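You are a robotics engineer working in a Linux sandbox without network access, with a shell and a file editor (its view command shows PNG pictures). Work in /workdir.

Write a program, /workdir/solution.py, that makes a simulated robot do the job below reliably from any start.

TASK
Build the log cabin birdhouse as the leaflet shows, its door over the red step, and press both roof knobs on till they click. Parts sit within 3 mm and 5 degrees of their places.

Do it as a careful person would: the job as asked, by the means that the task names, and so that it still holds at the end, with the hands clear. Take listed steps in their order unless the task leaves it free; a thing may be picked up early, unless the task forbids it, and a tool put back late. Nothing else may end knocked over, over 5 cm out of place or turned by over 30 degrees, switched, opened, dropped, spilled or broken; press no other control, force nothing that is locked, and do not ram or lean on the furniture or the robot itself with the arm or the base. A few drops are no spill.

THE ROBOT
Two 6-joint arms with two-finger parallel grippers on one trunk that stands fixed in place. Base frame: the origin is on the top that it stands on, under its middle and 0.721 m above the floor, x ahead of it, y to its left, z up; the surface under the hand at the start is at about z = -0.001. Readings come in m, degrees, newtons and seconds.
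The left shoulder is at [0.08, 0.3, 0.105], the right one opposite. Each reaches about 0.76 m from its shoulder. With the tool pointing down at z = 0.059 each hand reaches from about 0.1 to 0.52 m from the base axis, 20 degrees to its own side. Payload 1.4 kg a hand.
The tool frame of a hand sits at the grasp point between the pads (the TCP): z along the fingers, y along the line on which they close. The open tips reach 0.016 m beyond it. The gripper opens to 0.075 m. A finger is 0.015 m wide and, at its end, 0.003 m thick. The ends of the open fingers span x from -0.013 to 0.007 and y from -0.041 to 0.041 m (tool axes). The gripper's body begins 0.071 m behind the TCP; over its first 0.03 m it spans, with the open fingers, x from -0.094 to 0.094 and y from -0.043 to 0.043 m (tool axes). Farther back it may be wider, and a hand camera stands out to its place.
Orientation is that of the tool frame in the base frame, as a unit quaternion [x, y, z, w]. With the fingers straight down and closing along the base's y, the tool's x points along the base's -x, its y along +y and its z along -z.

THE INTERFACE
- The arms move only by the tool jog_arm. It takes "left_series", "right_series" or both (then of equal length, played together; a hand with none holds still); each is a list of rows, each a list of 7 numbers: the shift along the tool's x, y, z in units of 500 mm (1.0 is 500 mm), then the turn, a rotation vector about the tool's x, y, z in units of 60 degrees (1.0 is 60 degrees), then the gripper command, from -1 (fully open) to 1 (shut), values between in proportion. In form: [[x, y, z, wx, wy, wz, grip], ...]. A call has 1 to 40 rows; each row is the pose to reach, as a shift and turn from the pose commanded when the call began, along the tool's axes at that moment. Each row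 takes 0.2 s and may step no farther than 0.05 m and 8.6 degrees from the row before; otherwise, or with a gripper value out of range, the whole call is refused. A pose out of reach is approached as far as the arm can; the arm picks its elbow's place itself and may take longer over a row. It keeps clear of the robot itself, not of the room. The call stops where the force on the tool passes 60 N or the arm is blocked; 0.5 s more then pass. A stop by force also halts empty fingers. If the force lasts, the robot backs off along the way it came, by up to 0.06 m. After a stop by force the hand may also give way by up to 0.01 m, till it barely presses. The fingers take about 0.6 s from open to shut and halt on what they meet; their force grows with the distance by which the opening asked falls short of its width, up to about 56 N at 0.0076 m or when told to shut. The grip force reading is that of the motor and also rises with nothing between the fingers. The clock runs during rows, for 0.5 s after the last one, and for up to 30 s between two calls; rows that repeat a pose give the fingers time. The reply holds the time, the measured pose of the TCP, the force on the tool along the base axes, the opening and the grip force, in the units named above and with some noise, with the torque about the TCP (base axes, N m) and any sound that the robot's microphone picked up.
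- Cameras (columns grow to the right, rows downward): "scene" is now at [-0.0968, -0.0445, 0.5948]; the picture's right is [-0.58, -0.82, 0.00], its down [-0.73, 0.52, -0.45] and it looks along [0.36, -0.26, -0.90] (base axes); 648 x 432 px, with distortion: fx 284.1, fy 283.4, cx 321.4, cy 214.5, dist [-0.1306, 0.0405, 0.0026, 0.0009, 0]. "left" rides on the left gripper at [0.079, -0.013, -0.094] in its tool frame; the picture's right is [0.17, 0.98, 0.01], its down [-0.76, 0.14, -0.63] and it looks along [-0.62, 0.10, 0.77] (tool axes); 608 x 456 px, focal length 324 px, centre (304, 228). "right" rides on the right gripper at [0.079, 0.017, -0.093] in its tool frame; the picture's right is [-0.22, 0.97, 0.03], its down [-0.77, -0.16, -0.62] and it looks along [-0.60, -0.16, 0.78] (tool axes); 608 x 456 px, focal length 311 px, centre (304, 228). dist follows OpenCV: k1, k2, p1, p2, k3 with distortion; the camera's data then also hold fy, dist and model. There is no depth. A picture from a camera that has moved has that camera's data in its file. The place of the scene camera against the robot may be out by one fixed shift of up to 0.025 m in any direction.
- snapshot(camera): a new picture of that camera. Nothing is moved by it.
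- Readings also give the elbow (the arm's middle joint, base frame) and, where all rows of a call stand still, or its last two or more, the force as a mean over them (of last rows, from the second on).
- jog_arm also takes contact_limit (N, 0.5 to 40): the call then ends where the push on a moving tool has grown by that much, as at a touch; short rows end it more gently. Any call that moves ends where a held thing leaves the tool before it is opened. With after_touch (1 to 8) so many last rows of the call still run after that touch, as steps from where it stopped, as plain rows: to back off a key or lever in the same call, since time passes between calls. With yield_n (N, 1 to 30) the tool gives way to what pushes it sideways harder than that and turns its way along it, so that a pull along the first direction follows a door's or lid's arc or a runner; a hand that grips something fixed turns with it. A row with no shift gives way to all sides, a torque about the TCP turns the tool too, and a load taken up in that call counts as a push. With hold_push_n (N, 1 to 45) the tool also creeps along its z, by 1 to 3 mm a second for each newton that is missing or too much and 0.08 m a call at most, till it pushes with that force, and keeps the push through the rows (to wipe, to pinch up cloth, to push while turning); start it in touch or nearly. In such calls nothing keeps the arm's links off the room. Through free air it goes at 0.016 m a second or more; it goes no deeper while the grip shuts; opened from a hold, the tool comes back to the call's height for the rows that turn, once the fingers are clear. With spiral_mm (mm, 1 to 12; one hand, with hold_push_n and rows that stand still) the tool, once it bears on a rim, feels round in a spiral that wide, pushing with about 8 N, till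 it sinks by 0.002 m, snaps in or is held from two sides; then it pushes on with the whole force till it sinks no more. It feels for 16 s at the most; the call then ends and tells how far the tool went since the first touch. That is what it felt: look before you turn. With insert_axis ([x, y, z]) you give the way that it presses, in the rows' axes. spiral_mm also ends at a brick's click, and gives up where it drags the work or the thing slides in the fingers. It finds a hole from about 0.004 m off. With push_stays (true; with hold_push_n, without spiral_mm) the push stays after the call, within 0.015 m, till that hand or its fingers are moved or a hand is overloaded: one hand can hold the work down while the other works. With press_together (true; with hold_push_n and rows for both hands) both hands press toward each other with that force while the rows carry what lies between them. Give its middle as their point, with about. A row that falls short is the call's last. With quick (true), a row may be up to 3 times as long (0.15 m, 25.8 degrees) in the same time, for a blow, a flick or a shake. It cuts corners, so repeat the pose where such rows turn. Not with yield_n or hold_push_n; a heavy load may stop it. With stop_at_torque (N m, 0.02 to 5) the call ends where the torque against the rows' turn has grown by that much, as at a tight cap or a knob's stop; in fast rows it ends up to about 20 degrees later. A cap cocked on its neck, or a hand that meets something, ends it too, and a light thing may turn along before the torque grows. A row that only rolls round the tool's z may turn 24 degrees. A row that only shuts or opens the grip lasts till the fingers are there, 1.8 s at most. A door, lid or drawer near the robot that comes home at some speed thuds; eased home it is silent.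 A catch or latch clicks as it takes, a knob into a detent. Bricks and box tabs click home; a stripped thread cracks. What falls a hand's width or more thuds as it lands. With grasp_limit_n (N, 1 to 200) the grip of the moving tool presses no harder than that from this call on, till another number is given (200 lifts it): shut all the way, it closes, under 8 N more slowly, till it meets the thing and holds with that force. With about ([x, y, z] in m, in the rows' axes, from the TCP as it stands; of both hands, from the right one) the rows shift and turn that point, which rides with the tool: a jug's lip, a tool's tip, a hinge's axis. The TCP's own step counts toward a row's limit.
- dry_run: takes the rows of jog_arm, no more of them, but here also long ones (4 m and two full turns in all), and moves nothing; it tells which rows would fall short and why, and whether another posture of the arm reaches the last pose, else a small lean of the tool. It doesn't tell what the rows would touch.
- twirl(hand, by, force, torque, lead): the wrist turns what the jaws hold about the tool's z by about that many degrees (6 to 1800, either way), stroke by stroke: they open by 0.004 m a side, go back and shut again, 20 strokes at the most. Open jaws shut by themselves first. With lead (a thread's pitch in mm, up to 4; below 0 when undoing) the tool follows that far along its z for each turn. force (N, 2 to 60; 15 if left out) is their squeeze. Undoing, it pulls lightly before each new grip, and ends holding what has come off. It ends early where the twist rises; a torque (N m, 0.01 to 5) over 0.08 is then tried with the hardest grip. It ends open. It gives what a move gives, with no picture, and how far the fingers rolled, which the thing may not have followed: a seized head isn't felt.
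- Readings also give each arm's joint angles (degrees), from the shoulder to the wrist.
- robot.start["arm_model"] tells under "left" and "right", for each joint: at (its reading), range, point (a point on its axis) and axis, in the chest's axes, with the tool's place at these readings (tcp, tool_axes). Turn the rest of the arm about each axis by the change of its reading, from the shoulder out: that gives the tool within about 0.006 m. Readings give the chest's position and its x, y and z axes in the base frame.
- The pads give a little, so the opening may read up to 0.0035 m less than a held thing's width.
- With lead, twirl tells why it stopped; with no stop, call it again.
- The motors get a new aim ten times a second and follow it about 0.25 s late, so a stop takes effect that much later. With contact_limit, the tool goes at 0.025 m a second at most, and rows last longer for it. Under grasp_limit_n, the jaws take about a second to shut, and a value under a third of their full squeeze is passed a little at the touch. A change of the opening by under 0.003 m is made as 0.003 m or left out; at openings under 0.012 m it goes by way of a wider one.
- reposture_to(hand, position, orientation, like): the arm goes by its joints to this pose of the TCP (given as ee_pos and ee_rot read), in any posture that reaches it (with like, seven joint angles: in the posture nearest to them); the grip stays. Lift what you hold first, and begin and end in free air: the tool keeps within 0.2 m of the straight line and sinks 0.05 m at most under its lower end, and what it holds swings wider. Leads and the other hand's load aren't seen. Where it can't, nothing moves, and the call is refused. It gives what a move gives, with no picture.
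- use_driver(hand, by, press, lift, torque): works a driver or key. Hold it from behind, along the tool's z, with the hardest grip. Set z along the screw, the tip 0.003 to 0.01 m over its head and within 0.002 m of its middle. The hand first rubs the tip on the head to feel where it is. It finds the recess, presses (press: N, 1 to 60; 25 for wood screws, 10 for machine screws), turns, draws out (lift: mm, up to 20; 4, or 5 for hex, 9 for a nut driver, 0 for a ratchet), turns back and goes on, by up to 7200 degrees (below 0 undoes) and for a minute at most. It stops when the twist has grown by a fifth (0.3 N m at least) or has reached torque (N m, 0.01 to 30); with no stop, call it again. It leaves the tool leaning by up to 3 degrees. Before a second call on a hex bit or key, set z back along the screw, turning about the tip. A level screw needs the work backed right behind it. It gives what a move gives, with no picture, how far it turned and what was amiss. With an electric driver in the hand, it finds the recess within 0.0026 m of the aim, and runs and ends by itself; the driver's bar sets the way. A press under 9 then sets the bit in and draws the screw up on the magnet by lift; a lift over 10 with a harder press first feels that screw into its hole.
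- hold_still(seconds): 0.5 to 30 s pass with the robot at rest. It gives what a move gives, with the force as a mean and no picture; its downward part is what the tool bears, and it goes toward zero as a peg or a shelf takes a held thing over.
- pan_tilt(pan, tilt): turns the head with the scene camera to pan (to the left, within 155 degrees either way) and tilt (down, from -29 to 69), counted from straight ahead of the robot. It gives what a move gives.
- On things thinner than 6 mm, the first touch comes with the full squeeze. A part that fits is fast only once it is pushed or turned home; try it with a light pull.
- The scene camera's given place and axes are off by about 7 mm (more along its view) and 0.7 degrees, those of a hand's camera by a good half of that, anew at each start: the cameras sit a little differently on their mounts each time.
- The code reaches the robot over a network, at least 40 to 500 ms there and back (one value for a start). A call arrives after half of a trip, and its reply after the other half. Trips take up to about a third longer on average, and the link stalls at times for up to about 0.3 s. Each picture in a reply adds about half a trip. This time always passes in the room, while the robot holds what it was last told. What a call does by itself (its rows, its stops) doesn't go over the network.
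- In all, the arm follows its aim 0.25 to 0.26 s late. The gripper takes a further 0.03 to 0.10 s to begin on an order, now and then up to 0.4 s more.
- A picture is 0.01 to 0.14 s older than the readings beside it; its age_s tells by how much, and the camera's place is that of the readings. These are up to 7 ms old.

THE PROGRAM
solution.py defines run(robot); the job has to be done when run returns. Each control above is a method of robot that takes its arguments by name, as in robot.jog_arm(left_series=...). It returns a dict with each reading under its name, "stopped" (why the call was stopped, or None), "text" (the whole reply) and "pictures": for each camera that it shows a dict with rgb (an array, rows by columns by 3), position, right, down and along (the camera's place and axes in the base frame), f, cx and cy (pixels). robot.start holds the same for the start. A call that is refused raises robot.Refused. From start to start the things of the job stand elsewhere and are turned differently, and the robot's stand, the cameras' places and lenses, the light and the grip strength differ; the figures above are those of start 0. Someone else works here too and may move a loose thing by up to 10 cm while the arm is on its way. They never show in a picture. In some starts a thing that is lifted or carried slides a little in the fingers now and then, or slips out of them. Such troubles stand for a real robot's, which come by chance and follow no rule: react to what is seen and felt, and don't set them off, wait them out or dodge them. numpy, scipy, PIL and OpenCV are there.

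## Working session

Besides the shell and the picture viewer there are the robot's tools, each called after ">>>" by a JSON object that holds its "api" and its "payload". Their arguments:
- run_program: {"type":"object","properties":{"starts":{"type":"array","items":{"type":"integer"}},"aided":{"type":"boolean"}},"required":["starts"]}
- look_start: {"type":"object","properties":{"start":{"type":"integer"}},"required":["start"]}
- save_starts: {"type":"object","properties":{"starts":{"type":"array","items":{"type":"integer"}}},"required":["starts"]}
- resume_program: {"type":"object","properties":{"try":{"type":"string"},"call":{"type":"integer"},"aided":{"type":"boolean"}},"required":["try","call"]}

Start 0 reads:
t: 0.0
left_ee_pos: [0.3971, 0.2954, 0.1159]
left_ee_rot: [-0.001, 1.0, -0.004, -0.007]
left_force: [-0.2, 0.2, -0.4]
left_ft_torque: [-0.04, 0.0, 0.03]
left_grip_width: 0.075
left_gripper_force: 0.0
left_joint angles: [0.5, 25.2, 0.0, 76.0, 79.6, 89.5, 0.5]
left_elbow: [0.1919, 0.299, 0.344]
right_ee_pos: [0.3965, -0.2954, 0.1209]
right_ee_rot: [0.0, 1.0, 0.003, -0.017]
right_force: [-0.5, 0.0, -0.4]
right_ft_torque: [0.02, -0.01, -0.04]
right_grip_width: 0.075
right_gripper_force: 0.1
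right_joint angles: [0.5, 26.3, 0.0, 73.4, 82.2, 89.6, 0.5]
right_elbow: [0.1971, -0.299, 0.3421]
chest position: [-0.0001, -0.0001, 0.105]
chest axes: [[1.0, 0.0, 0.0], [0.0, 1.0, 0.0], [0.0, 0.0, 1.0]]
head pan, tilt: [-35.2, 63.5]
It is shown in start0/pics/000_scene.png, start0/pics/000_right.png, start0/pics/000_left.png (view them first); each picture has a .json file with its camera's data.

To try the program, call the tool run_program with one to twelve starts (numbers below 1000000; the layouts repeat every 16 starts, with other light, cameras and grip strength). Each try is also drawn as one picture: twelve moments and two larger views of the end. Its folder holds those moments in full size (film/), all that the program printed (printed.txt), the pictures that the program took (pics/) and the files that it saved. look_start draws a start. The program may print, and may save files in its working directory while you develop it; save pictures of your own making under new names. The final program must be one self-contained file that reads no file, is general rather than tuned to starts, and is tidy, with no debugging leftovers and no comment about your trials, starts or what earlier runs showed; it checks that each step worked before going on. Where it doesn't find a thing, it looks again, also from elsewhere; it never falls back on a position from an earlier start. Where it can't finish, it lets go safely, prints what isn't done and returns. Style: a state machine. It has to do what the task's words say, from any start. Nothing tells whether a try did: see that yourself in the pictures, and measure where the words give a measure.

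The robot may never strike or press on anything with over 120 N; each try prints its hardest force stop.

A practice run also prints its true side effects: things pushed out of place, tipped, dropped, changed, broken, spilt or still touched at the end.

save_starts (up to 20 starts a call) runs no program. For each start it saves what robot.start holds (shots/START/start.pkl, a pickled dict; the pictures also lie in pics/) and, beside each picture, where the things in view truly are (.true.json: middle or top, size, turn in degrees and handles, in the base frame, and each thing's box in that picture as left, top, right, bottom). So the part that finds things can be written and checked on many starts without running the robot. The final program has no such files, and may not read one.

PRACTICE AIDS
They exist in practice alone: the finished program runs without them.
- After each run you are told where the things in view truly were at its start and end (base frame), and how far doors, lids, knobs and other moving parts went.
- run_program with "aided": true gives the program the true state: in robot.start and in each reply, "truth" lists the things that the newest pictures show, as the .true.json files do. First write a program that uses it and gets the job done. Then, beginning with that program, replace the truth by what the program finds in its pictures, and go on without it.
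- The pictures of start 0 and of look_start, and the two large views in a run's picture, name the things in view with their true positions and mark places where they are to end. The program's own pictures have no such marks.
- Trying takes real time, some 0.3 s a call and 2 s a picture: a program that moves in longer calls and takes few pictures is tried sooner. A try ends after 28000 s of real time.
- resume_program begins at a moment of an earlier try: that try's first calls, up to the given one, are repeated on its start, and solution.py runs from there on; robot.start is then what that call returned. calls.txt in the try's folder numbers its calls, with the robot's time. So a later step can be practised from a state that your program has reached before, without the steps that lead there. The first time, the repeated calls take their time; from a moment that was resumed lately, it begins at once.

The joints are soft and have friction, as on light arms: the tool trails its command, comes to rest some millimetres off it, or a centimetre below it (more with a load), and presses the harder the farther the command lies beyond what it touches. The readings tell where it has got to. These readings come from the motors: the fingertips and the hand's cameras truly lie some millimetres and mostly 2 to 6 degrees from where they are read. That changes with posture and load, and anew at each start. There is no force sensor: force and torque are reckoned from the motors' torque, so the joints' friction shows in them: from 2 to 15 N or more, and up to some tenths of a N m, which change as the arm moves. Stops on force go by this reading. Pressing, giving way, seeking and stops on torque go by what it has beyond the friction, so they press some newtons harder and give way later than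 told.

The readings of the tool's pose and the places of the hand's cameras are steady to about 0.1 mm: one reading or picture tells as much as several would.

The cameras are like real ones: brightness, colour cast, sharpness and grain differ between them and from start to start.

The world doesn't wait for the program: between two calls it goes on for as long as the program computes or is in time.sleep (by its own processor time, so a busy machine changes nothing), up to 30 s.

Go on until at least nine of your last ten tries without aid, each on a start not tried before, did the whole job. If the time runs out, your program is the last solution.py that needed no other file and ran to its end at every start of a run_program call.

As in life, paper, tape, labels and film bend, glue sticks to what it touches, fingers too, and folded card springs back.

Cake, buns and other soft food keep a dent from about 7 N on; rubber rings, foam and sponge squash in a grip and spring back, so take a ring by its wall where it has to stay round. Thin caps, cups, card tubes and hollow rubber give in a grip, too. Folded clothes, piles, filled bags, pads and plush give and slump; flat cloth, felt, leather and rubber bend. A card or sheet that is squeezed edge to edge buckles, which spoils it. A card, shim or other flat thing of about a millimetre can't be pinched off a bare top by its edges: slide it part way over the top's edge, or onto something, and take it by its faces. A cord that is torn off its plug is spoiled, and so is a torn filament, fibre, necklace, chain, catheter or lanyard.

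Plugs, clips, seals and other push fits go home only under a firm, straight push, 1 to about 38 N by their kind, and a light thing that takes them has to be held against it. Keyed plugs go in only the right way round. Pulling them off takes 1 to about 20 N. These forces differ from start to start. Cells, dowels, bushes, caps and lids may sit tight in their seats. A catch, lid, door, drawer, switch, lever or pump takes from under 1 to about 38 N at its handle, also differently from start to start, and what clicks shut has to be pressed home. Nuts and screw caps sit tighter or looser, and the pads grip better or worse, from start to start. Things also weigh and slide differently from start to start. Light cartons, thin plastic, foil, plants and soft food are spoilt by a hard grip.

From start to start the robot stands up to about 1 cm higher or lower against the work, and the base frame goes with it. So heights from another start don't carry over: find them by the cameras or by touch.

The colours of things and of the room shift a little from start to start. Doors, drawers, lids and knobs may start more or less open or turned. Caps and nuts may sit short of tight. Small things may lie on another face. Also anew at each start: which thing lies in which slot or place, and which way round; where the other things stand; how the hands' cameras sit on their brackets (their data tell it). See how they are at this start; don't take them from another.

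```bash
cd /workdir; ls -laR . | head -50; cat start0/pics/*.json; nproc; free -g; python3 -V
```

```text
.:
total 16
drwxr-xr-x  4 agent agent 4096 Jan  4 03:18 .
drwxr-xr-x 22 root  root  4096 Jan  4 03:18 ..
drwxr-xr-x  2 agent agent 4096 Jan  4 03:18 pics
drwxr-xr-x  3 agent agent 4096 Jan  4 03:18 start0

./pics:
total 8
drwxr-xr-x 2 agent agent 4096 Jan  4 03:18 .
drwxr-xr-x 4 agent agent 4096 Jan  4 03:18 ..

./start0:
total 12
drwxr-xr-x 3 agent agent 4096 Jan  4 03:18 .
drwxr-xr-x 4 agent agent 4096 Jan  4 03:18 ..
drwxr-xr-x 2 agent agent 4096 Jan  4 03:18 pics

./start0/pics:
total 1292
drwxr-xr-x 2 agent agent   4096 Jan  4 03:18 .
drwxr-xr-x 3 agent agent   4096 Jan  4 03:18 ..
-rw-r--r-- 1 agent agent    197 Jan  1  1970 000_left.json
-rw-r--r-- 1 agent agent 363286 Jan  1  1970 000_left.png
-rw-r--r-- 1 agent agent    200 Jan  1  1970 000_right.json
-rw-r--r-- 1 agent agent 382456 Jan  1  1970 000_right.png
-rw-r--r-- 1 agent agent    279 Jan  1  1970 000_scene.json
-rw-r--r-- 1 agent agent 551419 Jan  1  1970 000_scene.png
{"position": [0.3202, 0.283, 0.2111], "right": [-0.1768, 0.9841, -0.0129], "down": [0.7712, 0.1466, 0.6194], "along": [0.6114, 0.0996, -0.785], "f": 323.6, "cx": 304.0, "cy": 228.0, "age_s": 0.043}{"position": [0.3212, -0.2799, 0.2171], "right": [0.221, 0.9749, -0.0284], "down": [0.7877, -0.1613, 0.5946], "along": [0.5751, -0.1537, -0.8035], "f": 310.6, "cx": 304.0, "cy": 228.0, "age_s": 0.037}{"position": [-0.0968, -0.0445, 0.5948], "right": [-0.5759, -0.8175, 0.0], "down": [-0.7319, 0.5155, -0.4456], "along": [0.3643, -0.2566, -0.8952], "f": 284.1, "cx": 321.4, "cy": 214.5, "fy": 283.4, "dist": [-0.1306, 0.0405, 0.0026, 0.0009, 0], "model": "radial", "age_s": 0.042}2
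               total        used        free      shared  buff/cache   available
Mem:               3           0           3           0           0           3
Swap:              0           0           0
Python 3.13.15
```

View /workdir/start0/pics/000_scene.png

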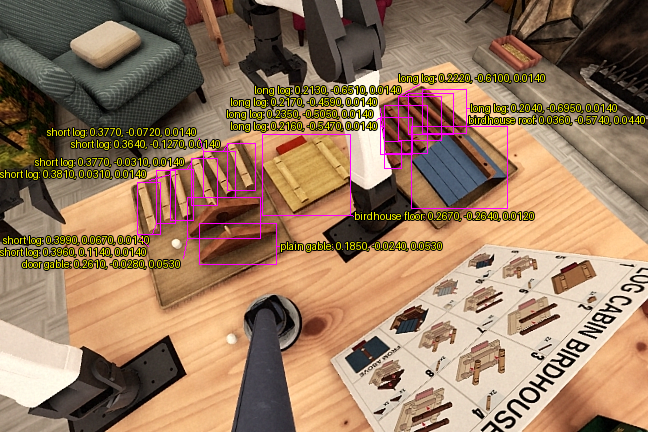

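View /workdir/start0/pics/000_right.png

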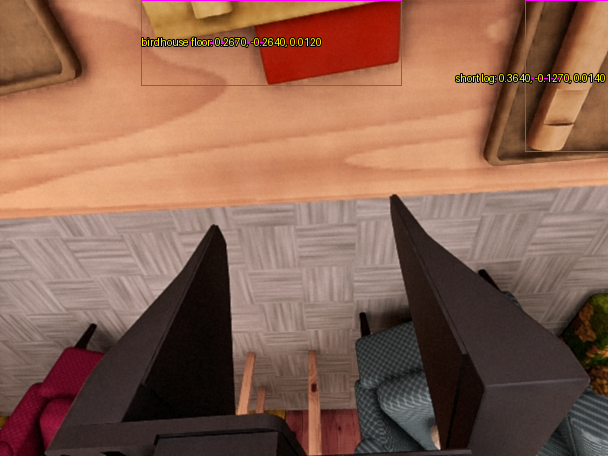

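View /workdir/start0/pics/000_left.png

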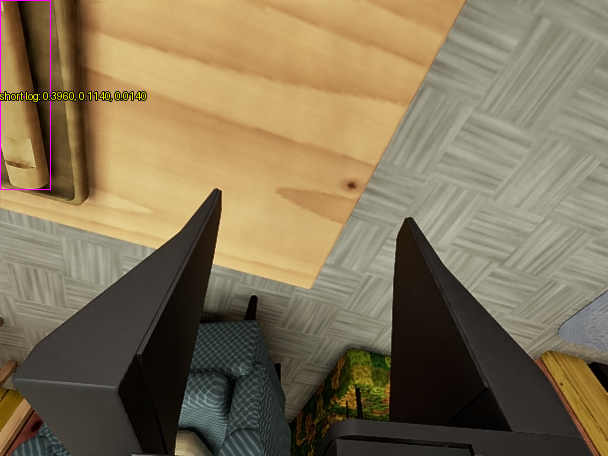

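>>> {"api": "save_starts", "payload": {"starts": [0,1,2,3,4,5,6,7,8,9,10,11,12,13,14,15]}}

```text
shots/0: start.pkl, pics/000_scene.true.json, pics/000_right.true.json, pics/000_left.true.json
shots/1: start.pkl, pics/000_scene.true.json, pics/000_right.true.json, pics/000_left.true.json
shots/2: start.pkl, pics/000_scene.true.json, pics/000_right.true.json, pics/000_left.true.json
shots/3: start.pkl, pics/000_scene.true.json, pics/000_right.true.json, pics/000_left.true.json
shots/4: start.pkl, pics/000_scene.true.json, pics/000_right.true.json, pics/000_left.true.json
shots/5: start.pkl, pics/000_scene.true.json, pics/000_right.true.json, pics/000_left.true.json
shots/6: start.pkl, pics/000_scene.true.json, pics/000_right.true.json, pics/000_left.true.json
shots/7: start.pkl, pics/000_scene.true.json, pics/000_right.true.json, pics/000_left.true.json
shots/8: start.pkl, pics/000_scene.true.json, pics/000_right.true.json, pics/000_left.true.json
shots/9: start.pkl, pics/000_scene.true.json, pics/000_right.true.json, pics/000_left.true.json
shots/10: start.pkl, pics/000_scene.true.json, pics/000_right.true.json, pics/000_left.true.json
shots/11: start.pkl, pics/000_scene.true.json, pics/000_right.true.json, pics/000_left.true.json
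shots/12: start.pkl, pics/000_scene.true.json, pics/000_right.true.json, pics/000_left.true.json
shots/13: start.pkl, pics/000_scene.true.json, pics/000_right.true.json, pics/000_left.true.json
shots/14: start.pkl, pics/000_scene.true.json, pics/000_right.true.json, pics/000_left.true.json
shots/15: start.pkl, pics/000_scene.true.json, pics/000_right.true.json, pics/000_left.true.json
```

>>> {"api": "look_start", "payload": {"start": 1}}

```text
t: 0.0
left_ee_pos: [0.3966, 0.2955, 0.115]
left_ee_rot: [0.001, 1.0, -0.003, -0.009]
left_force: [0.0, 0.4, -1.0]
left_ft_torque: [0.0, 0.01, -0.01]
left_grip_width: 0.075
left_gripper_force: 0.0
left_joint angles: [0.5, 25.3, 0.0, 76.0, 79.7, 89.6, 0.4]
left_elbow: [0.1931, 0.2989, 0.3437]
right_ee_pos: [0.3975, -0.2962, 0.1199]
right_ee_rot: [0.0, 1.0, 0.003, -0.014]
right_force: [-0.4, -0.8, -0.1]
right_ft_torque: [0.01, 0.02, 0.02]
right_grip_width: 0.075
right_gripper_force: 0.1
right_joint angles: [0.4, 26.3, 0.0, 73.6, 81.8, 89.7, 0.5]
right_elbow: [0.1971, -0.299, 0.342]
chest position: [0.0001, -0.0001, 0.105]
chest axes: [[1.0, 0.0, 0.0], [0.0, 1.0, 0.0], [0.0, 0.0, 1.0]]
head pan, tilt: [-60.3, 58.7]
pictures: runs/002_start1/pics/000_scene.png, runs/002_start1/pics/000_right.png, runs/002_start1/pics/000_left.png
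```

```bash
cd /workdir; ls -R shots/0; cat shots/0/pics/000_scene.true.json; echo; python3 -c "
import pickle
s=pickle.load(open('shots/0/start.pkl','rb'))
for k,v in s.items():
    if k=='pictures':
        for c,p in v.items(): print(c,{a:(b.shape if a=='rgb' else b) for a,b in p.items()})
    else: print(k,':',v)
"; pip list 2>/dev/null
```

```text
shots/0:
pics
start.pkl

shots/0/pics:
000_left.json
000_left.png
000_left.true.json
000_right.json
000_right.png
000_right.true.json
000_scene.json
000_scene.png
000_scene.true.json
{"time_s": 0.0, "things": [{"name": "birdhouse floor", "centre": [0.267, -0.264, 0.012], "size": [0.19, 0.192, 0.026], "yaw": 87.0, "tilt": 0, "foot_top_z": [-0.001, 0.024], "box": [262, 134, 350, 215]}, {"name": "long log", "centre": [0.204, -0.695, 0.014], "size": [0.17, 0.02, 0.02], "yaw": 171.0, "tilt": 0, "foot_top_z": [0.005, 0.024], "box": [422, 89, 466, 133]}, {"name": "long log", "centre": [0.213, -0.651, 0.014], "size": [0.17, 0.02, 0.02], "yaw": -2.0, "tilt": 0, "foot_top_z": [0.005, 0.024], "box": [408, 93, 453, 134]}, {"name": "short log", "centre": [0.364, -0.127, 0.014], "size": [0.144, 0.02, 0.02], "yaw": -9.0, "tilt": 0, "foot_top_z": [0.005, 0.024], "box": [227, 143, 255, 190]}, {"name": "short log", "centre": [0.377, -0.072, 0.014], "size": [0.144, 0.02, 0.02], "yaw": -2.0, "tilt": 0, "foot_top_z": [0.005, 0.024], "box": [203, 151, 235, 197]}, {"name": "long log", "centre": [0.222, -0.61, 0.014], "size": [0.17, 0.02, 0.02], "yaw": -6.0, "tilt": 0, "foot_top_z": [0.005, 0.024], "box": [398, 96, 441, 140]}, {"name": "long log", "centre": [0.216, -0.547, 0.014], "size": [0.17, 0.02, 0.02], "yaw": -9.0, "tilt": 0, "foot_top_z": [0.005, 0.024], "box": [384, 105, 427, 153]}, {"name": "short log", "centre": [0.377, -0.031, 0.014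], "size": [0.144, 0.02, 0.02], "yaw": -7.0, "tilt": 0, "foot_top_z": [0.005, 0.024], "box": [191, 158, 217, 205]}, {"name": "short log", "centre": [0.381, 0.031, 0.014], "size": [0.144, 0.02, 0.02], "yaw": -9.0, "tilt": 0, "foot_top_z": [0.005, 0.024], "box": [170, 169, 193, 220]}, {"name": "long log", "centre": [0.235, -0.505, 0.014], "size": [0.17, 0.02, 0.02], "yaw": 176.0, "tilt": 0, "foot_top_z": [0.005, 0.024], "box": [380, 117, 412, 154]}, {"name": "long log", "centre": [0.217, -0.459, 0.014], "size": [0.17, 0.02, 0.02], "yaw": -11.0, "tilt": 0, "foot_top_z": [0.005, 0.024], "box": [384, 141, 401, 168]}, {"name": "short log", "centre": [0.399, 0.067, 0.014], "size": [0.144, 0.02, 0.02], "yaw": 167.0, "tilt": 0, "foot_top_z": [0.005, 0.024], "box": [156, 170, 175, 223]}, {"name": "short log", "centre": [0.396, 0.114, 0.014], "size": [0.144, 0.02, 0.02], "yaw": -7.0, "tilt": 0, "foot_top_z": [0.005, 0.024], "box": [137, 182, 160, 234]}, {"name": "door gable", "centre": [0.261, -0.028, 0.053], "size": [0.17, 0.02, 0.096], "yaw": -98.0, "tilt": 0, "foot_top_z": [0.005, 0.101], "box": [187, 197, 260, 238]}, {"name": "plain gable", "centre": [0.185, -0.024, 0.053], "size": [0.17, 0.02, 0.096], "yaw": -102.0, "tilt": 0, "foot_top_z": [0.005, 0.101], "box": [199, 223, 276, 264]}, {"name": "birdhouse roof", "centre": [0.036, -0.574, 0.044], "size": [0.196, 0.148, 0.079], "yaw": -99.0, "tilt": 0, "foot_top_z": [0.005, 0.084], "box": [411, 126, 507, 208]}]}
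stopped : None
text : t: 0.0
left_ee_pos: [0.3971, 0.2954, 0.1159]
left_ee_rot: [-0.001, 1.0, -0.004, -0.007]
left_force: [-0.2, 0.2, -0.4]
left_ft_torque: [-0.04, 0.0, 0.03]
left_grip_width: 0.075
left_gripper_force: 0.0
left_joint angles: [0.5, 25.2, 0.0, 76.0, 79.6, 89.5, 0.5]
left_elbow: [0.1919, 0.299, 0.344]
right_ee_pos: [0.3965, -0.2954, 0.1209]
right_ee_rot: [0.0, 1.0, 0.003, -0.017]
right_force: [-0.5, 0.0, -0.4]
right_ft_torque: [0.02, -0.01, -0.04]
right_grip_width: 0.075
right_gripper_force: 0.1
right_joint angles: [0.5, 26.3, 0.0, 73.4, 82.2, 89.6, 0.5]
right_elbow: [0.1971, -0.299, 0.3421]
chest position: [-0.0001, -0.0001, 0.105]
chest axes: [[1.0, 0.0, 0.0], [0.0, 1.0, 0.0], [0.0, 0.0, 1.0]]
head pan, tilt: [-35.2, 63.5]
t : 0.0
left_ee_pos : [0.3971, 0.2954, 0.1159]
left_ee_rot : [-0.001, 1.0, -0.004, -0.007]
left_force : [-0.2, 0.2, -0.4]
left_ft_torque : [-0.04, 0.0, 0.03]
left_grip_width : 0.075
left_gripper_force : 0.0
left_joint angles : [0.5, 25.2, 0.0, 76.0, 79.6, 89.5, 0.5]
left_elbow : [0.1919, 0.299, 0.344]
right_ee_pos : [0.3965, -0.2954, 0.1209]
right_ee_rot : [0.0, 1.0, 0.003, -0.017]
right_force : [-0.5, 0.0, -0.4]
right_ft_torque : [0.02, -0.01, -0.04]
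right_grip_width : 0.075
right_gripper_force : 0.1
right_joint angles : [0.5, 26.3, 0.0, 73.4, 82.2, 89.6, 0.5]
right_elbow : [0.1971, -0.299, 0.3421]
chest position : [-0.0001, -0.0001, 0.105]
chest axes : [[1.0, 0.0, 0.0], [0.0, 1.0, 0.0], [0.0, 0.0, 1.0]]
head pan, tilt : [-35.2, 63.5]
scene {'position': array([-0.0968, -0.0445,  0.5948]), 'right': array([-0.5759, -0.8175,  0.    ]), 'down': array([-0.7319,  0.5155, -0.4456]), 'along': array([ 0.3643, -0.2566, -0.8952]), 'f': 284.1, 'cx': 321.4, 'cy': 214.5, 'fy': 283.4, 'dist': array([-0.1306,  0.0405,  0.0026,  0.0009,  0.    ]), 'model': 'radial', 'age_s': 0.042, 'rgb': (432, 648, 3)}
right {'position': array([ 0.3212, -0.2799,  0.2171]), 'right': array([ 0.221 ,  0.9749, -0.0284]), 'down': array([ 0.7877, -0.1613,  0.5946]), 'along': array([ 0.5751, -0.1537, -0.8035]), 'f': 310.6, 'cx': 304.0, 'cy': 228.0, 'age_s': 0.037, 'rgb': (456, 608, 3)}
left {'position': array([0.3202, 0.283 , 0.2111]), 'right': array([-0.1768,  0.9841, -0.0129]), 'down': array([0.7712, 0.1466, 0.6194]), 'along': array([ 0.6114,  0.0996, -0.785 ]), 'f': 323.6, 'cx': 304.0, 'cy': 228.0, 'age_s': 0.043, 'rgb': (456, 608, 3)}
arm_model : {'left': {'at': [0.46, 25.22, 0.0, 75.95, 79.6, 89.54, 0.54], 'range': [[-148.0, 173.0], [-88.0, 118.0], [0.0, 0.0], [2.0, 175.0], [-88.0, 88.0], [2.0, 178.0], [-118.0, 118.0]], 'point': [[0.06, 0.3, -0.0409], [0.08, 0.2998, 0.0], [0.08, 0.2998, 0.0], [0.1925, 0.2989, 0.2389], [0.4445, 0.2969, 0.2503], [0.483, 0.2966, 0.1757], [0.443, 0.2966, 0.141]], 'axis': [[0.0, 0.0, -1.0], [0.008, 1.0, 0.0], [0.0, 0.0, 0.0], [0.008, 1.0, 0.0], [0.008, 1.0, 0.0], [0.9999, -0.008, -0.0135], [0.0135, 0.008, 0.9999]], 'slides': [False, False, False, False, False, False, False], 'tcp': [0.3972, 0.2955, 0.0106], 'tool_axes': [[-0.9999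, -0.0014, 0.0135], [-0.0015, 1.0, -0.008], [-0.0135, -0.008, -0.9999]]}, 'right': {'at': [0.52, 26.31, 0.0, 73.4, 82.21, 89.63, 0.5], 'range': [[-148.0, 173.0], [-88.0, 118.0], [0.0, 0.0], [2.0, 175.0], [-88.0, 88.0], [2.0, 178.0], [-118.0, 118.0]], 'point': [[0.06, -0.3, -0.0409], [0.08, -0.2998, 0.0], [0.08, -0.2998, 0.0], [0.197, -0.2987, 0.2367], [0.4486, -0.2965, 0.2545], [0.4856, -0.2962, 0.1792], [0.4449, -0.2963, 0.1453]], 'axis': [[0.0, 0.0, 1.0], [-0.009, 1.0, 0.0], [0.0, 0.0, 0.0], [-0.009, 1.0, 0.0], [-0.009, 1.0, 0.0], [-0.9994, -0.009, 0.0336], [-0.0336, 0.0062, -0.9994]], 'slides': [False, False, False, False, False, False, False], 'tcp': [0.3965, -0.2955, 0.0158], 'tool_axes': [[-0.9994, -0.0003, 0.0336], [-0.0001, 1.0, 0.0062], [-0.0336, 0.0062, -0.9994]]}}
```

View /workdir/runs/002_start1/pics/000_scene.png

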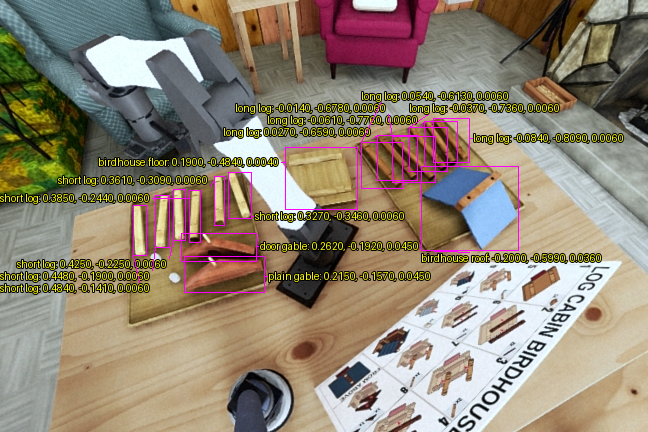

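```bash
cd /workdir; mkdir -p v; python3 -c "
import pickle,numpy as np,cv2,json
for k in range(4):
    ims=[]
    for i in range(4*k,4*k+4):
        s=pickle.load(open(f'shots/{i}/start.pkl','rb'))
        im=s['scene']['rgb'][:,:,::-1].copy()
        cv2.putText(im,str(i),(10,30),0,1,(0,255,255),2)
        ims.append(im)
    cv2.imwrite(f'v/sc{k}.png',np.vstack([np.hstack(ims[:2]),np.hstack(ims[2:])]))
for i in range(16):
    t=json.load(open(f'shots/{i}/pics/000_scene.true.json'))['things']
    s=pickle.load(open(f'shots/{i}/start.pkl','rb'))
    print(i,s['head pan, tilt'],s['scene']['position'],s['scene']['f'],s['scene']['rgb'].shape,s['left']['f'],s['right']['f'],s['right']['rgb'].shape)
    print('   ',[(x['name'],x['centre'],x['yaw']) for x in t if 'log' not in x['name']])
"; python3 -m pip list 2>/dev/null; python3 -c "import cv2,scipy,numpy,PIL;print(cv2.__version__,scipy.__version__,numpy.__version__)"; which gcc cc g++
```

```text
4.12.0 1.16.1 2.3.5Traceback (most recent call last):
  File "<string>", line 7, in <module>
    im=s['scene']['rgb'][:,:,::-1].copy()
       ~^^^^^^^^^
KeyError: 'scene'
which: no gcc in (/usr/local/sbin:/usr/local/bin:/usr/sbin:/usr/bin:/sbin:/bin)
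which: no cc in (/usr/local/sbin:/usr/local/bin:/usr/sbin:/usr/bin:/sbin:/bin)
which: no g++ in (/usr/local/sbin:/usr/local/bin:/usr/sbin:/usr/bin:/sbin:/bin)
```

View /workdir/v/sc0.png

```text
The path /workdir/v/sc0.png does not exist. Please provide a valid path.
```

View /workdir/v/sc1.png

```text
The path /workdir/v/sc1.png does not exist. Please provide a valid path.
```

```bash
cd /workdir; mkdir -p v; python3 -c "
import pickle,numpy as np,cv2,json
for k in range(4):
    ims=[]
    for i in range(4*k,4*k+4):
        s=pickle.load(open(f'shots/{i}/start.pkl','rb'))['pictures']
        im=s['scene']['rgb'][:,:,::-1].copy()
        cv2.putText(im,str(i),(10,30),0,1,(0,255,255),2)
        ims.append(im)
    cv2.imwrite(f'v/sc{k}.png',np.vstack([np.hstack(ims[:2]),np.hstack(ims[2:])]))
for i in range(16):
    t=json.load(open(f'shots/{i}/pics/000_scene.true.json'))['things']
    S=pickle.load(open(f'shots/{i}/start.pkl','rb'));s=S['pictures']
    print(i,S['head pan, tilt'],s['scene']['position'],s['scene']['f'],s['scene']['rgb'].shape,s['left']['f'],s['right']['f'],s['right']['rgb'].shape)
    print('   ',[(x['name'],x['centre'],x['yaw']) for x in t if 'log' not in x['name']])
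"
```

```text
0 [-35.2, 63.5] [-0.0968 -0.0445  0.5948] 284.1 (432, 648, 3) 323.6 310.6 (456, 608, 3)
    [('birdhouse floor', [0.267, -0.264, 0.012], 87.0), ('door gable', [0.261, -0.028, 0.053], -98.0), ('plain gable', [0.185, -0.024, 0.053], -102.0), ('birdhouse roof', [0.036, -0.574, 0.044], -99.0)]
1 [-60.3, 58.7] [-0.1177 -0.0743  0.6018] 297.4 (432, 648, 3) 308.2 377.0 (456, 608, 3)
    [('birdhouse floor', [0.19, -0.484, 0.004], 130.0), ('door gable', [0.262, -0.192, 0.045], -148.0), ('plain gable', [0.215, -0.157, 0.045], -134.0), ('birdhouse roof', [-0.2, -0.599, 0.036], 157.0)]
2 [-28.3, 58.5] [-0.0846 -0.0406  0.602 ] 395.6 (432, 648, 3) 368.6 349.0 (456, 608, 3)
    [('birdhouse floor', [0.359, -0.253, 0.01], 97.0), ('door gable', [0.267, -0.013, 0.051], -93.0), ('plain gable', [0.204, -0.003, 0.051], -86.0), ('birdhouse roof', [0.058, -0.623, 0.039], 172.0)]
3 [-33.6, 54.0] [-0.0828 -0.0514  0.6091] 348.3 (432, 648, 3) 341.4 320.7 (456, 608, 3)
    [('birdhouse floor', [0.334, -0.283, 0.012], 83.0), ('door gable', [0.322, -0.062, 0.053], -107.0), ('plain gable', [0.242, -0.059, 0.053], -89.0), ('birdhouse roof', [0.173, -0.678, 0.042], 81.0)]
4 [-48.2, 62.9] [-0.1077 -0.0584  0.5958] 296.9 (432, 648, 3) 327.5 351.2 (456, 608, 3)
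    [('birdhouse floor', [0.25, -0.458, 0.009], -29.0), ('door gable', [0.324, -0.208, 0.05], -140.0), ('plain gable', [0.262, -0.174, 0.05], 48.0), ('birdhouse roof', [-0.115, -0.617, 0.038], -19.0)]
5 [-22.3, 58.5] [-0.0808 -0.0325  0.6019] 379.5 (432, 648, 3) 336.3 354.0 (456, 608, 3)
    [('birdhouse floor', [0.357, -0.211, 0.009], 89.0), ('door gable', [0.292, 0.062, 0.05], -97.0), ('plain gable', [0.223, 0.049, 0.05], -99.0), ('birdhouse roof', [0.256, -0.611, 0.039], 99.0)]
6 [-31.0, 63.5] [-0.0937 -0.0399  0.595 ] 344.8 (432, 648, 3) 332.1 381.8 (456, 608, 3)
    [('birdhouse floor', [0.272, -0.216, 0.011], 105.0), ('door gable', [0.176, 0.009, 0.052], -92.0), ('plain gable', [0.25, 0.026, 0.052], -86.0), ('birdhouse roof', [0.151, -0.547, 0.04], 12.0)]
7 [-31.9, 64.5] [-0.0958 -0.0399  0.5936] 333.0 (432, 648, 3) 353.8 330.2 (456, 608, 3)
    [('birdhouse floor', [0.268, -0.261, 0.007], 174.0), ('door gable', [0.27, 0.004, 0.048], -85.0), ('plain gable', [0.209, -0.008, 0.048], -92.0), ('birdhouse roof', [0.064, -0.559, 0.036], 159.0)]
8 [-23.6, 68.8] [-0.0977 -0.0273  0.5883] 266.9 (432, 648, 3) 342.2 325.4 (456, 608, 3)
    [('birdhouse floor', [0.259, -0.23, 0.007], 97.0), ('door gable', [0.123, -0.003, 0.048], -82.0), ('plain gable', [0.2, -0.004, 0.048], -79.0), ('birdhouse roof', [0.099, -0.592, 0.036], 158.0)]
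9 [-35.5, 64.3] [-0.0982 -0.0441  0.5939] 340.6 (432, 648, 3) 310.3 361.7 (456, 608, 3)
    [('birdhouse floor', [0.282, -0.273, 0.011], -91.0), ('door gable', [0.181, -0.028, 0.052], -87.0), ('plain gable', [0.259, -0.048, 0.052], 99.0), ('birdhouse roof', [0.072, -0.59, 0.04], -19.0)]
10 [-31.5, 62.9] [-0.0931 -0.041   0.5958] 331.8 (432, 648, 3) 314.3 341.8 (456, 608, 3)
    [('birdhouse floor', [0.257, -0.248, 0.011], -13.0), ('door gable', [0.158, 0.021, 0.052], 90.0), ('plain gable', [0.227, 0.018, 0.052], 78.0), ('birdhouse roof', [0.075, -0.571, 0.041], 28.0)]
11 [-24.1, 54.6] [-0.0762 -0.0375  0.6082] 408.4 (432, 648, 3) 388.2 358.6 (456, 608, 3)
    [('birdhouse floor', [0.376, -0.276, 0.011], 93.0), ('door gable', [0.243, -0.015, 0.052], -98.0), ('plain gable', [0.286, -0.016, 0.052], 81.0), ('birdhouse roof', [0.187, -0.612, 0.041], 176.0)]
12 [-30.9, 61.3] [-0.0904 -0.0415  0.5979] 323.8 (432, 648, 3) 347.3 367.5 (456, 608, 3)
    [('birdhouse floor', [0.322, -0.202, 0.01], 171.0), ('door gable', [0.289, 0.032, 0.051], -96.0), ('plain gable', [0.219, 0.051, 0.051], -102.0), ('birdhouse roof', [0.121, -0.52, 0.04], 34.0)]
13 [-31.7, 54.5] [-0.0818 -0.0483  0.6082] 357.1 (432, 648, 3) 359.9 381.8 (456, 608, 3)
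    [('birdhouse floor', [0.398, -0.323, 0.009], -12.0), ('door gable', [0.361, -0.069, 0.05], -105.0), ('plain gable', [0.286, -0.072, 0.05], -98.0), ('birdhouse roof', [0.054, -0.628, 0.039], -25.0)]
14 [-24.6, 67.2] [-0.0956 -0.0294  0.5902] 307.1 (432, 648, 3) 373.9 372.9 (456, 608, 3)
    [('birdhouse floor', [0.329, -0.191, 0.004], 115.0), ('door gable', [0.194, 0.013, 0.045], 102.0), ('plain gable', [0.261, 0.038, 0.045], -75.0), ('birdhouse roof', [0.324, -0.51, 0.036], -67.0)]
15 [-40.6, 56.8] [-0.0929 -0.0575  0.6046] 306.6 (432, 648, 3) 313.1 318.7 (456, 608, 3)
    [('birdhouse floor', [0.272, -0.334, 0.004], 74.0), ('door gable', [0.254, -0.05, 0.045], -99.0), ('plain gable', [0.178, -0.048, 0.045], -101.0), ('birdhouse roof', [0.0, -0.535, 0.034], 150.0)]
```

View /workdir/v/sc0.png

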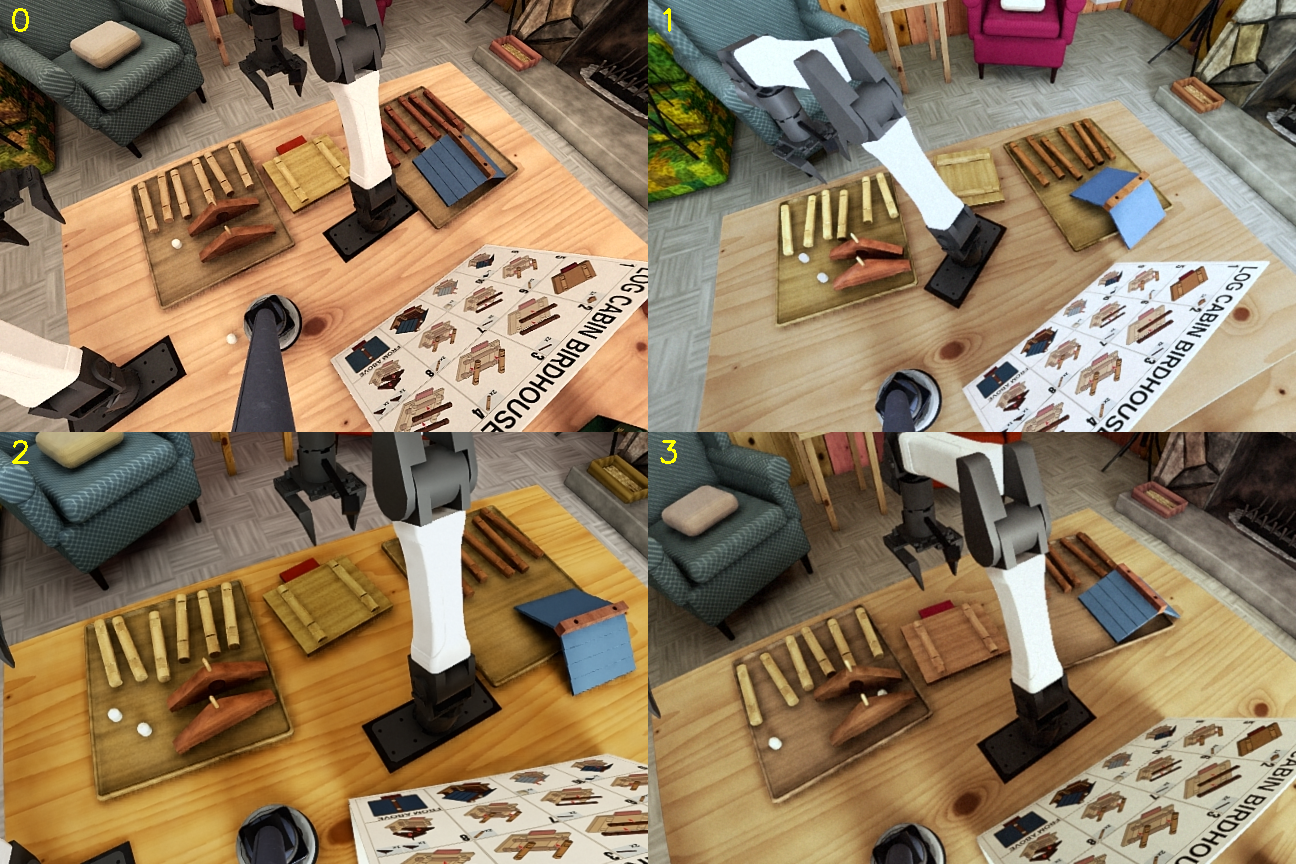

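View /workdir/v/sc1.png

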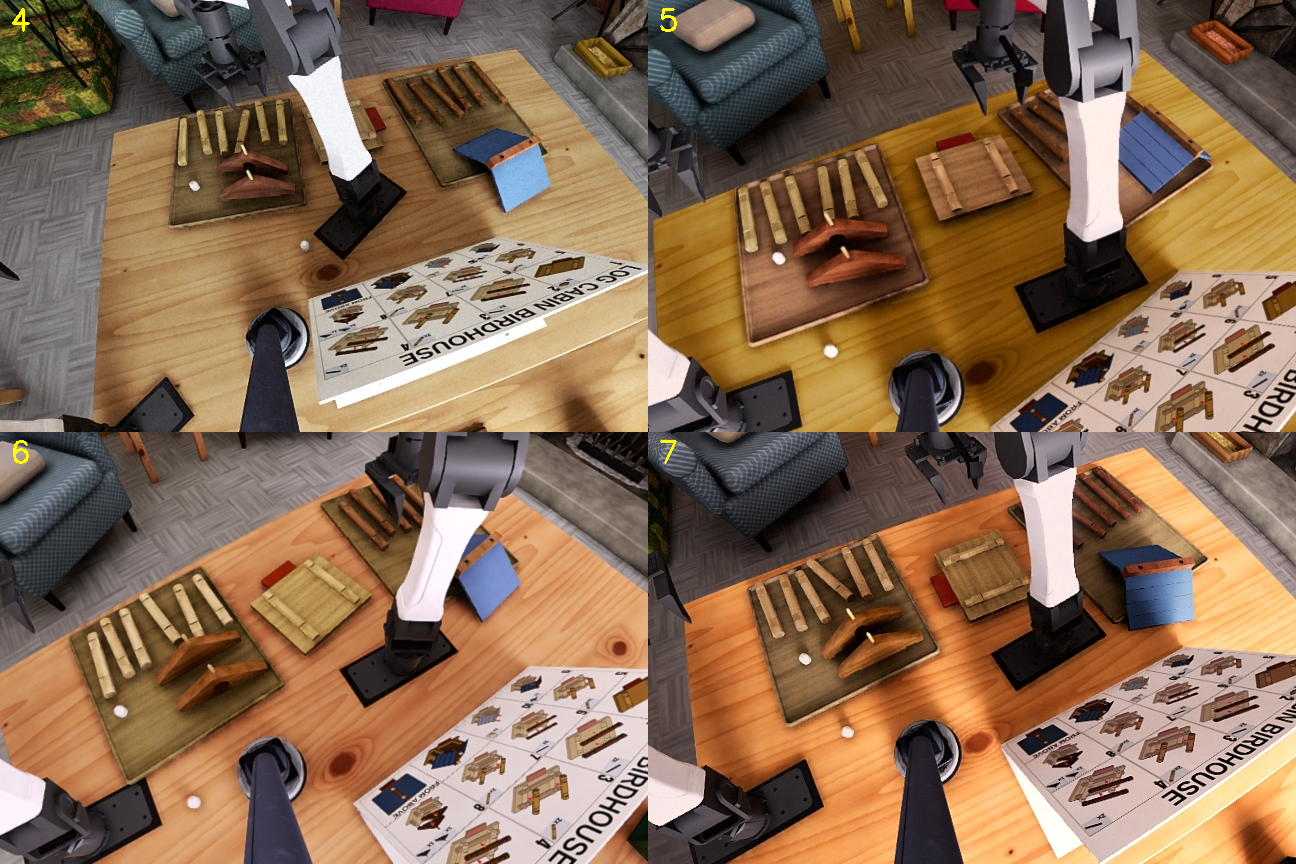

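View /workdir/v/sc2.png

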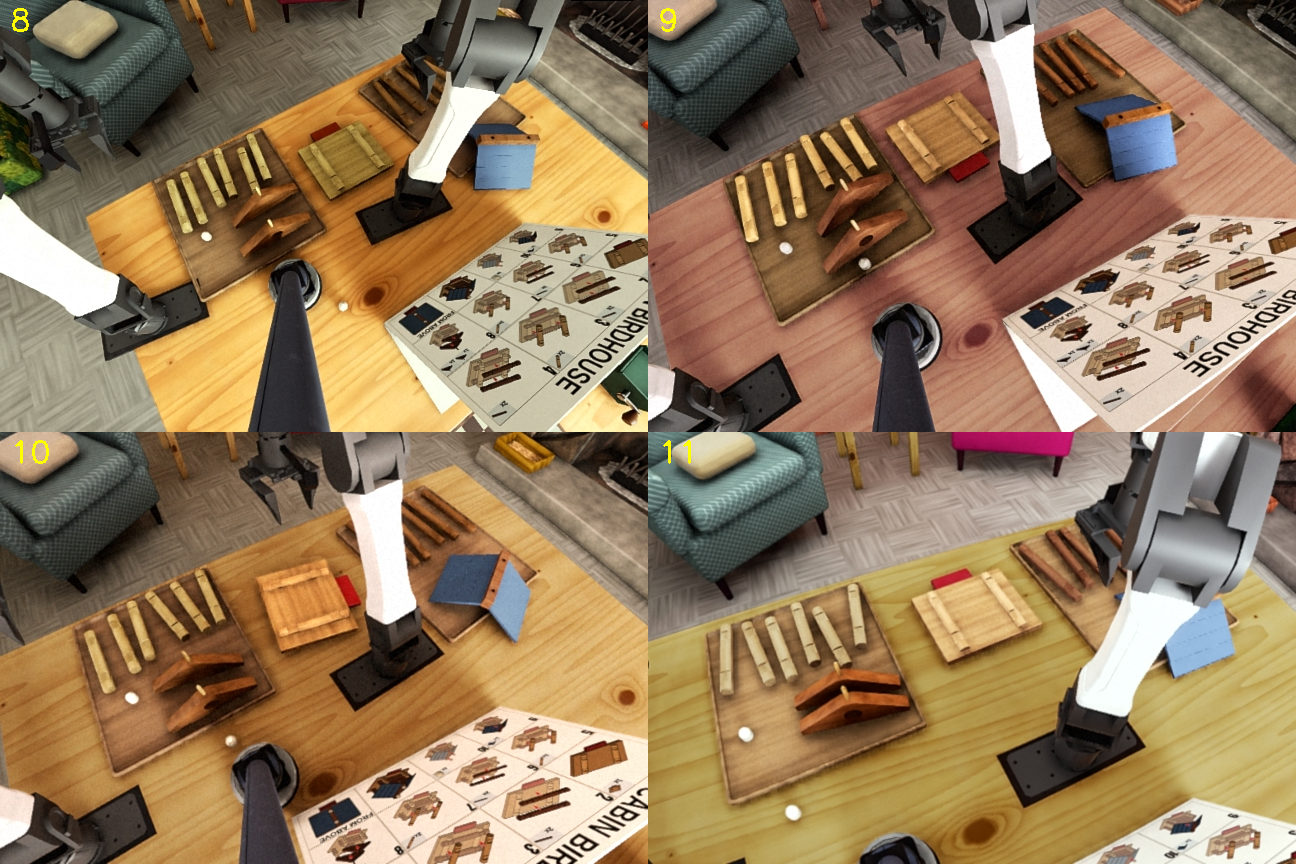

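View /workdir/v/sc3.png

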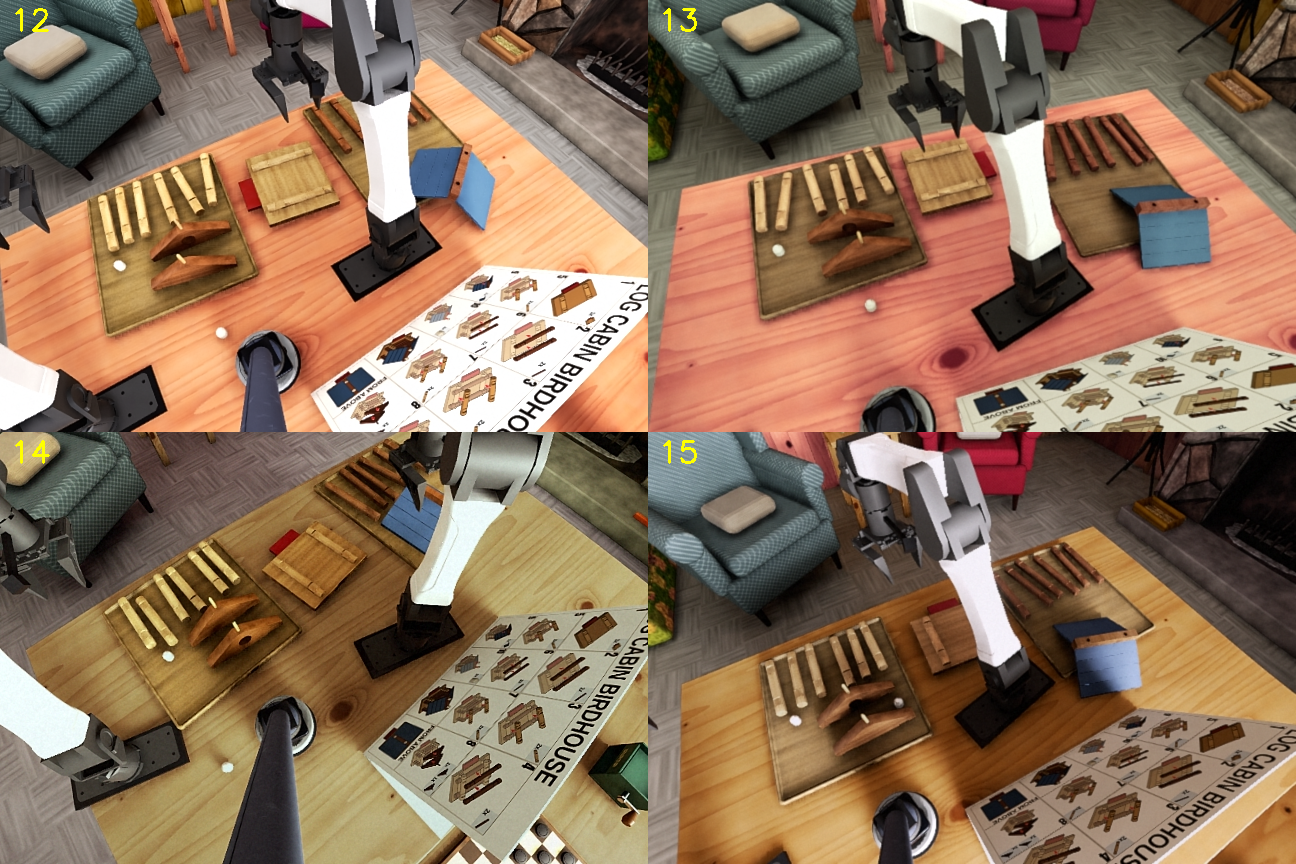

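```bash
cd /workdir; cat > solution.py <<'EOF'
import numpy as np, pickle
from scipy.spatial.transform import Rotation as Rot
LOG=[]
def rec(tag,r):
    LOG.append((tag,r)); print('==',tag); print(r['text'])
    return r
def down(yaw,pitch=0):
    R=np.array([[-1,0,0],[0,1,0],[0,0,-1.]])
    return Rot.from_euler('z',yaw,degrees=True)*Rot.from_matrix(R)*Rot.from_euler('y',pitch,degrees=True)
def run(robot):
    rec('start',robot.start)
    print(robot.start.get('truth'))
    for pan,tilt in [(-130,55),(-150,45)]:
        rec('pan',robot.pan_tilt(pan=pan,tilt=tilt))
        rec('snap',robot.snapshot(camera='scene'))
    rec('pan',robot.pan_tilt(pan=-35,tilt=60))
    for p,yaw,pitch in [((0.30,-0.26,0.2),0,25),((0.30,-0.26,0.1),0,0),((0.3,-0.05,0.2),45,25),((0.4,-0.05,0.1),20,20),((0.25,-0.03,0.18),10,0),((0.2,-0.55,0.2),-60,25),((0.06,-0.57,0.16),-90,10),((-0.1,-0.45,0.3),-140,0)]:
        try:
            r=rec('rep',robot.reposture_to(hand='right',position=list(p),orientation=list(down(yaw,pitch).as_quat())))
            r=rec('snap',robot.snapshot(camera='right'))
            print(r.get('truth'))
        except robot.Refused as e:
            print('refused',p,e)
    r=rec('jog',robot.jog_arm(right_series=[[0,0,-0.02,0,0,0,-1]]))
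    print(r['pictures'].keys())
    pickle.dump(LOG,open('log.pkl','wb'))
EOF
```

```text
(no output)
```

>>> {"api": "run_program", "payload": {"starts": [0], "aided": true}}

```text
start 0: the program ran to its end; ended at 12 s after 15 calls; force stops 0; side effects: none; picture: runs/003_start0/film.png
truly, at the start (base frame, m): birdhouse floor middle [0.267, -0.264, 0.012], turned 87.0 degrees; long log middle [0.204, -0.695, 0.014], turned 171.0 degrees; long log middle [0.213, -0.651, 0.014], turned -2.0 degrees; short log middle [0.364, -0.127, 0.014], turned -9.0 degrees; short log middle [0.377, -0.072, 0.014], turned -2.0 degrees; long log middle [0.222, -0.61, 0.014], turned -6.0 degrees; long log middle [0.216, -0.547, 0.014], turned -9.0 degrees; short log middle [0.377, -0.031, 0.014], turned -7.0 degrees; short log middle [0.381, 0.031, 0.014], turned -9.0 degrees; long log middle [0.235, -0.505, 0.014], turned 176.0 degrees; long log middle [0.217, -0.459, 0.014], turned -11.0 degrees; short log middle [0.399, 0.067, 0.014], turned 167.0 degrees; short log middle [0.396, 0.114, 0.014], turned -7.0 degrees; door gable middle [0.261, -0.028, 0.053], turned -98.0 degrees; plain gable middle [0.185, -0.024, 0.053], turned -102.0 degrees; birdhouse roof middle [0.036, -0.574, 0.044], turned -99.0 degrees
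truly, at the end (base frame, m): birdhouse floor middle [0.267, -0.264, 0.012], turned 87.0 degrees; long log middle [0.204, -0.695, 0.014], turned 171.0 degrees; long log middle [0.213, -0.651, 0.014], turned -2.0 degrees; short log middle [0.364, -0.127, 0.014], turned -9.0 degrees; short log middle [0.377, -0.072, 0.014], turned -2.0 degrees; long log middle [0.222, -0.61, 0.014], turned -6.0 degrees; long log middle [0.216, -0.547, 0.014], turned -9.0 degrees; short log middle [0.377, -0.031, 0.014], turned -7.0 degrees; short log middle [0.381, 0.031, 0.014], turned -9.0 degrees; long log middle [0.235, -0.505, 0.014], turned 176.0 degrees; long log middle [0.217, -0.459, 0.014], turned -11.0 degrees; short log middle [0.399, 0.067, 0.014], turned 167.0 degrees; short log middle [0.396, 0.114, 0.014], turned -7.0 degrees; door gable middle [0.261, -0.028, 0.053], turned -98.0 degrees; plain gable middle [0.185, -0.024, 0.053], turned -102.0 degrees; birdhouse roof middle [0.036, -0.574, 0.044], turned -99.0 degrees
lt': 0, 'foot_top_z': [-0.001, 0.024]}, {'name': 'short log', 'centre': [0.364, -0.127, 0.014], 'size': [0.144, 0.02, 0.02], 'yaw': -9.0, 'tilt': 0, 'foot_top_z': [0.005, 0.024]}, {'name': 'short log', 'centre': [0.377, -0.072, 0.014], 'size': [0.144, 0.02, 0.02], 'yaw': -2.0, 'tilt': 0, 'foot_top_z': [0.005, 0.024]}, {'name': 'short log', 'centre': [0.377, -0.031, 0.014], 'size': [0.144, 0.02, 0.02], 'yaw': -7.0, 'tilt': 0, 'foot_top_z': [0.005, 0.024]}, {'name': 'long log', 'centre': [0.217, -0.459, 0.014], 'size': [0.17, 0.02, 0.02], 'yaw': -11.0, 'tilt': 0, 'foot_top_z': [0.005, 0.024]}, {'name': 'short log', 'centre': [0.396, 0.114, 0.014], 'size': [0.144, 0.02, 0.02], 'yaw': -7.0, 'tilt': 0, 'foot_top_z': [0.005, 0.024]}, {'name': 'door gable', 'centre':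 [0.261, -0.028, 0.053], 'size': [0.17, 0.02, 0.096], 'yaw': -98.0, 'tilt': 0, 'foot_top_z': [0.005, 0.101]}, {'name': 'birdhouse roof', 'centre': [0.036, -0.574, 0.044], 'size': [0.196, 0.148, 0.079], 'yaw': -99.0, 'tilt': 0, 'foot_top_z': [0.005, 0.084]}, {'name': 'gable tray', 'centre': [0.299, 0.004, 0.005], 'size': [0.31, 0.34, 0.013], 'yaw': 82.0, 'tilt': 0, 'foot_top_z': [-0.001, 0.012]}, {'name': 'roof tray', 'centre': [0.135, -0.566, 0.005], 'size': [0.31, 0.38, 0.013], 'yaw': 87.0, 'tilt': 0, 'foot_top_z': [-0.001, 0.012]}]
refused (0.3, -0.05, 0.2) it found no way there; nothing moved
refused (0.4, -0.05, 0.1) it found no way there; nothing moved
refused (0.25, -0.03, 0.18) it found no way there; nothing moved
refused (0.2, -0.55, 0.2) it found no way there; nothing moved
refused (0.06, -0.57, 0.16) it found no way there; nothing moved
refused (-0.1, -0.45, 0.3) it found no way there; nothing moved
== jog
t: 12.2
left_ee_pos: [0.3972, 0.2952, 0.1159]
left_ee_rot: [0.0, 1.0, -0.004, -0.007]
left_force: [-0.4, 0.2, 0.9]
left_ft_torque: [0.0, -0.04, 0.01]
left_grip_width: 0.075
left_gripper_force: 0.1
left_joint angles: [0.5, 25.2, 0.0, 76.0, 79.6, 89.5, 0.5]
left_elbow: [0.1919, 0.299, 0.344]
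right_ee_pos: [0.299, -0.2601, 0.1054]
right_ee_rot: [-0.001, 1.0, 0.002, -0.01]
right_force: [0.0, 0.0, -1.4]
right_ft_torque: [0.06, -0.02, 0.03]
right_grip_width: 0.075
right_gripper_force: 0.0
right_joint angles: [7.8, 4.2, 0.0, 104.9, 72.0, 89.7, 7.8]
right_elbow: [0.0991, -0.295, 0.368]
right joints allow a turn about the tool's z of: [110.0, -130.0]
chest position: [-0.0001, -0.0001, 0.105]
chest axes: [[1.0, 0.0, 0.0], [0.0, 1.0, 0.0], [0.0, 0.0, 1.0]]
head pan, tilt: [-35.1, 59.9]
dict_keys([])
```

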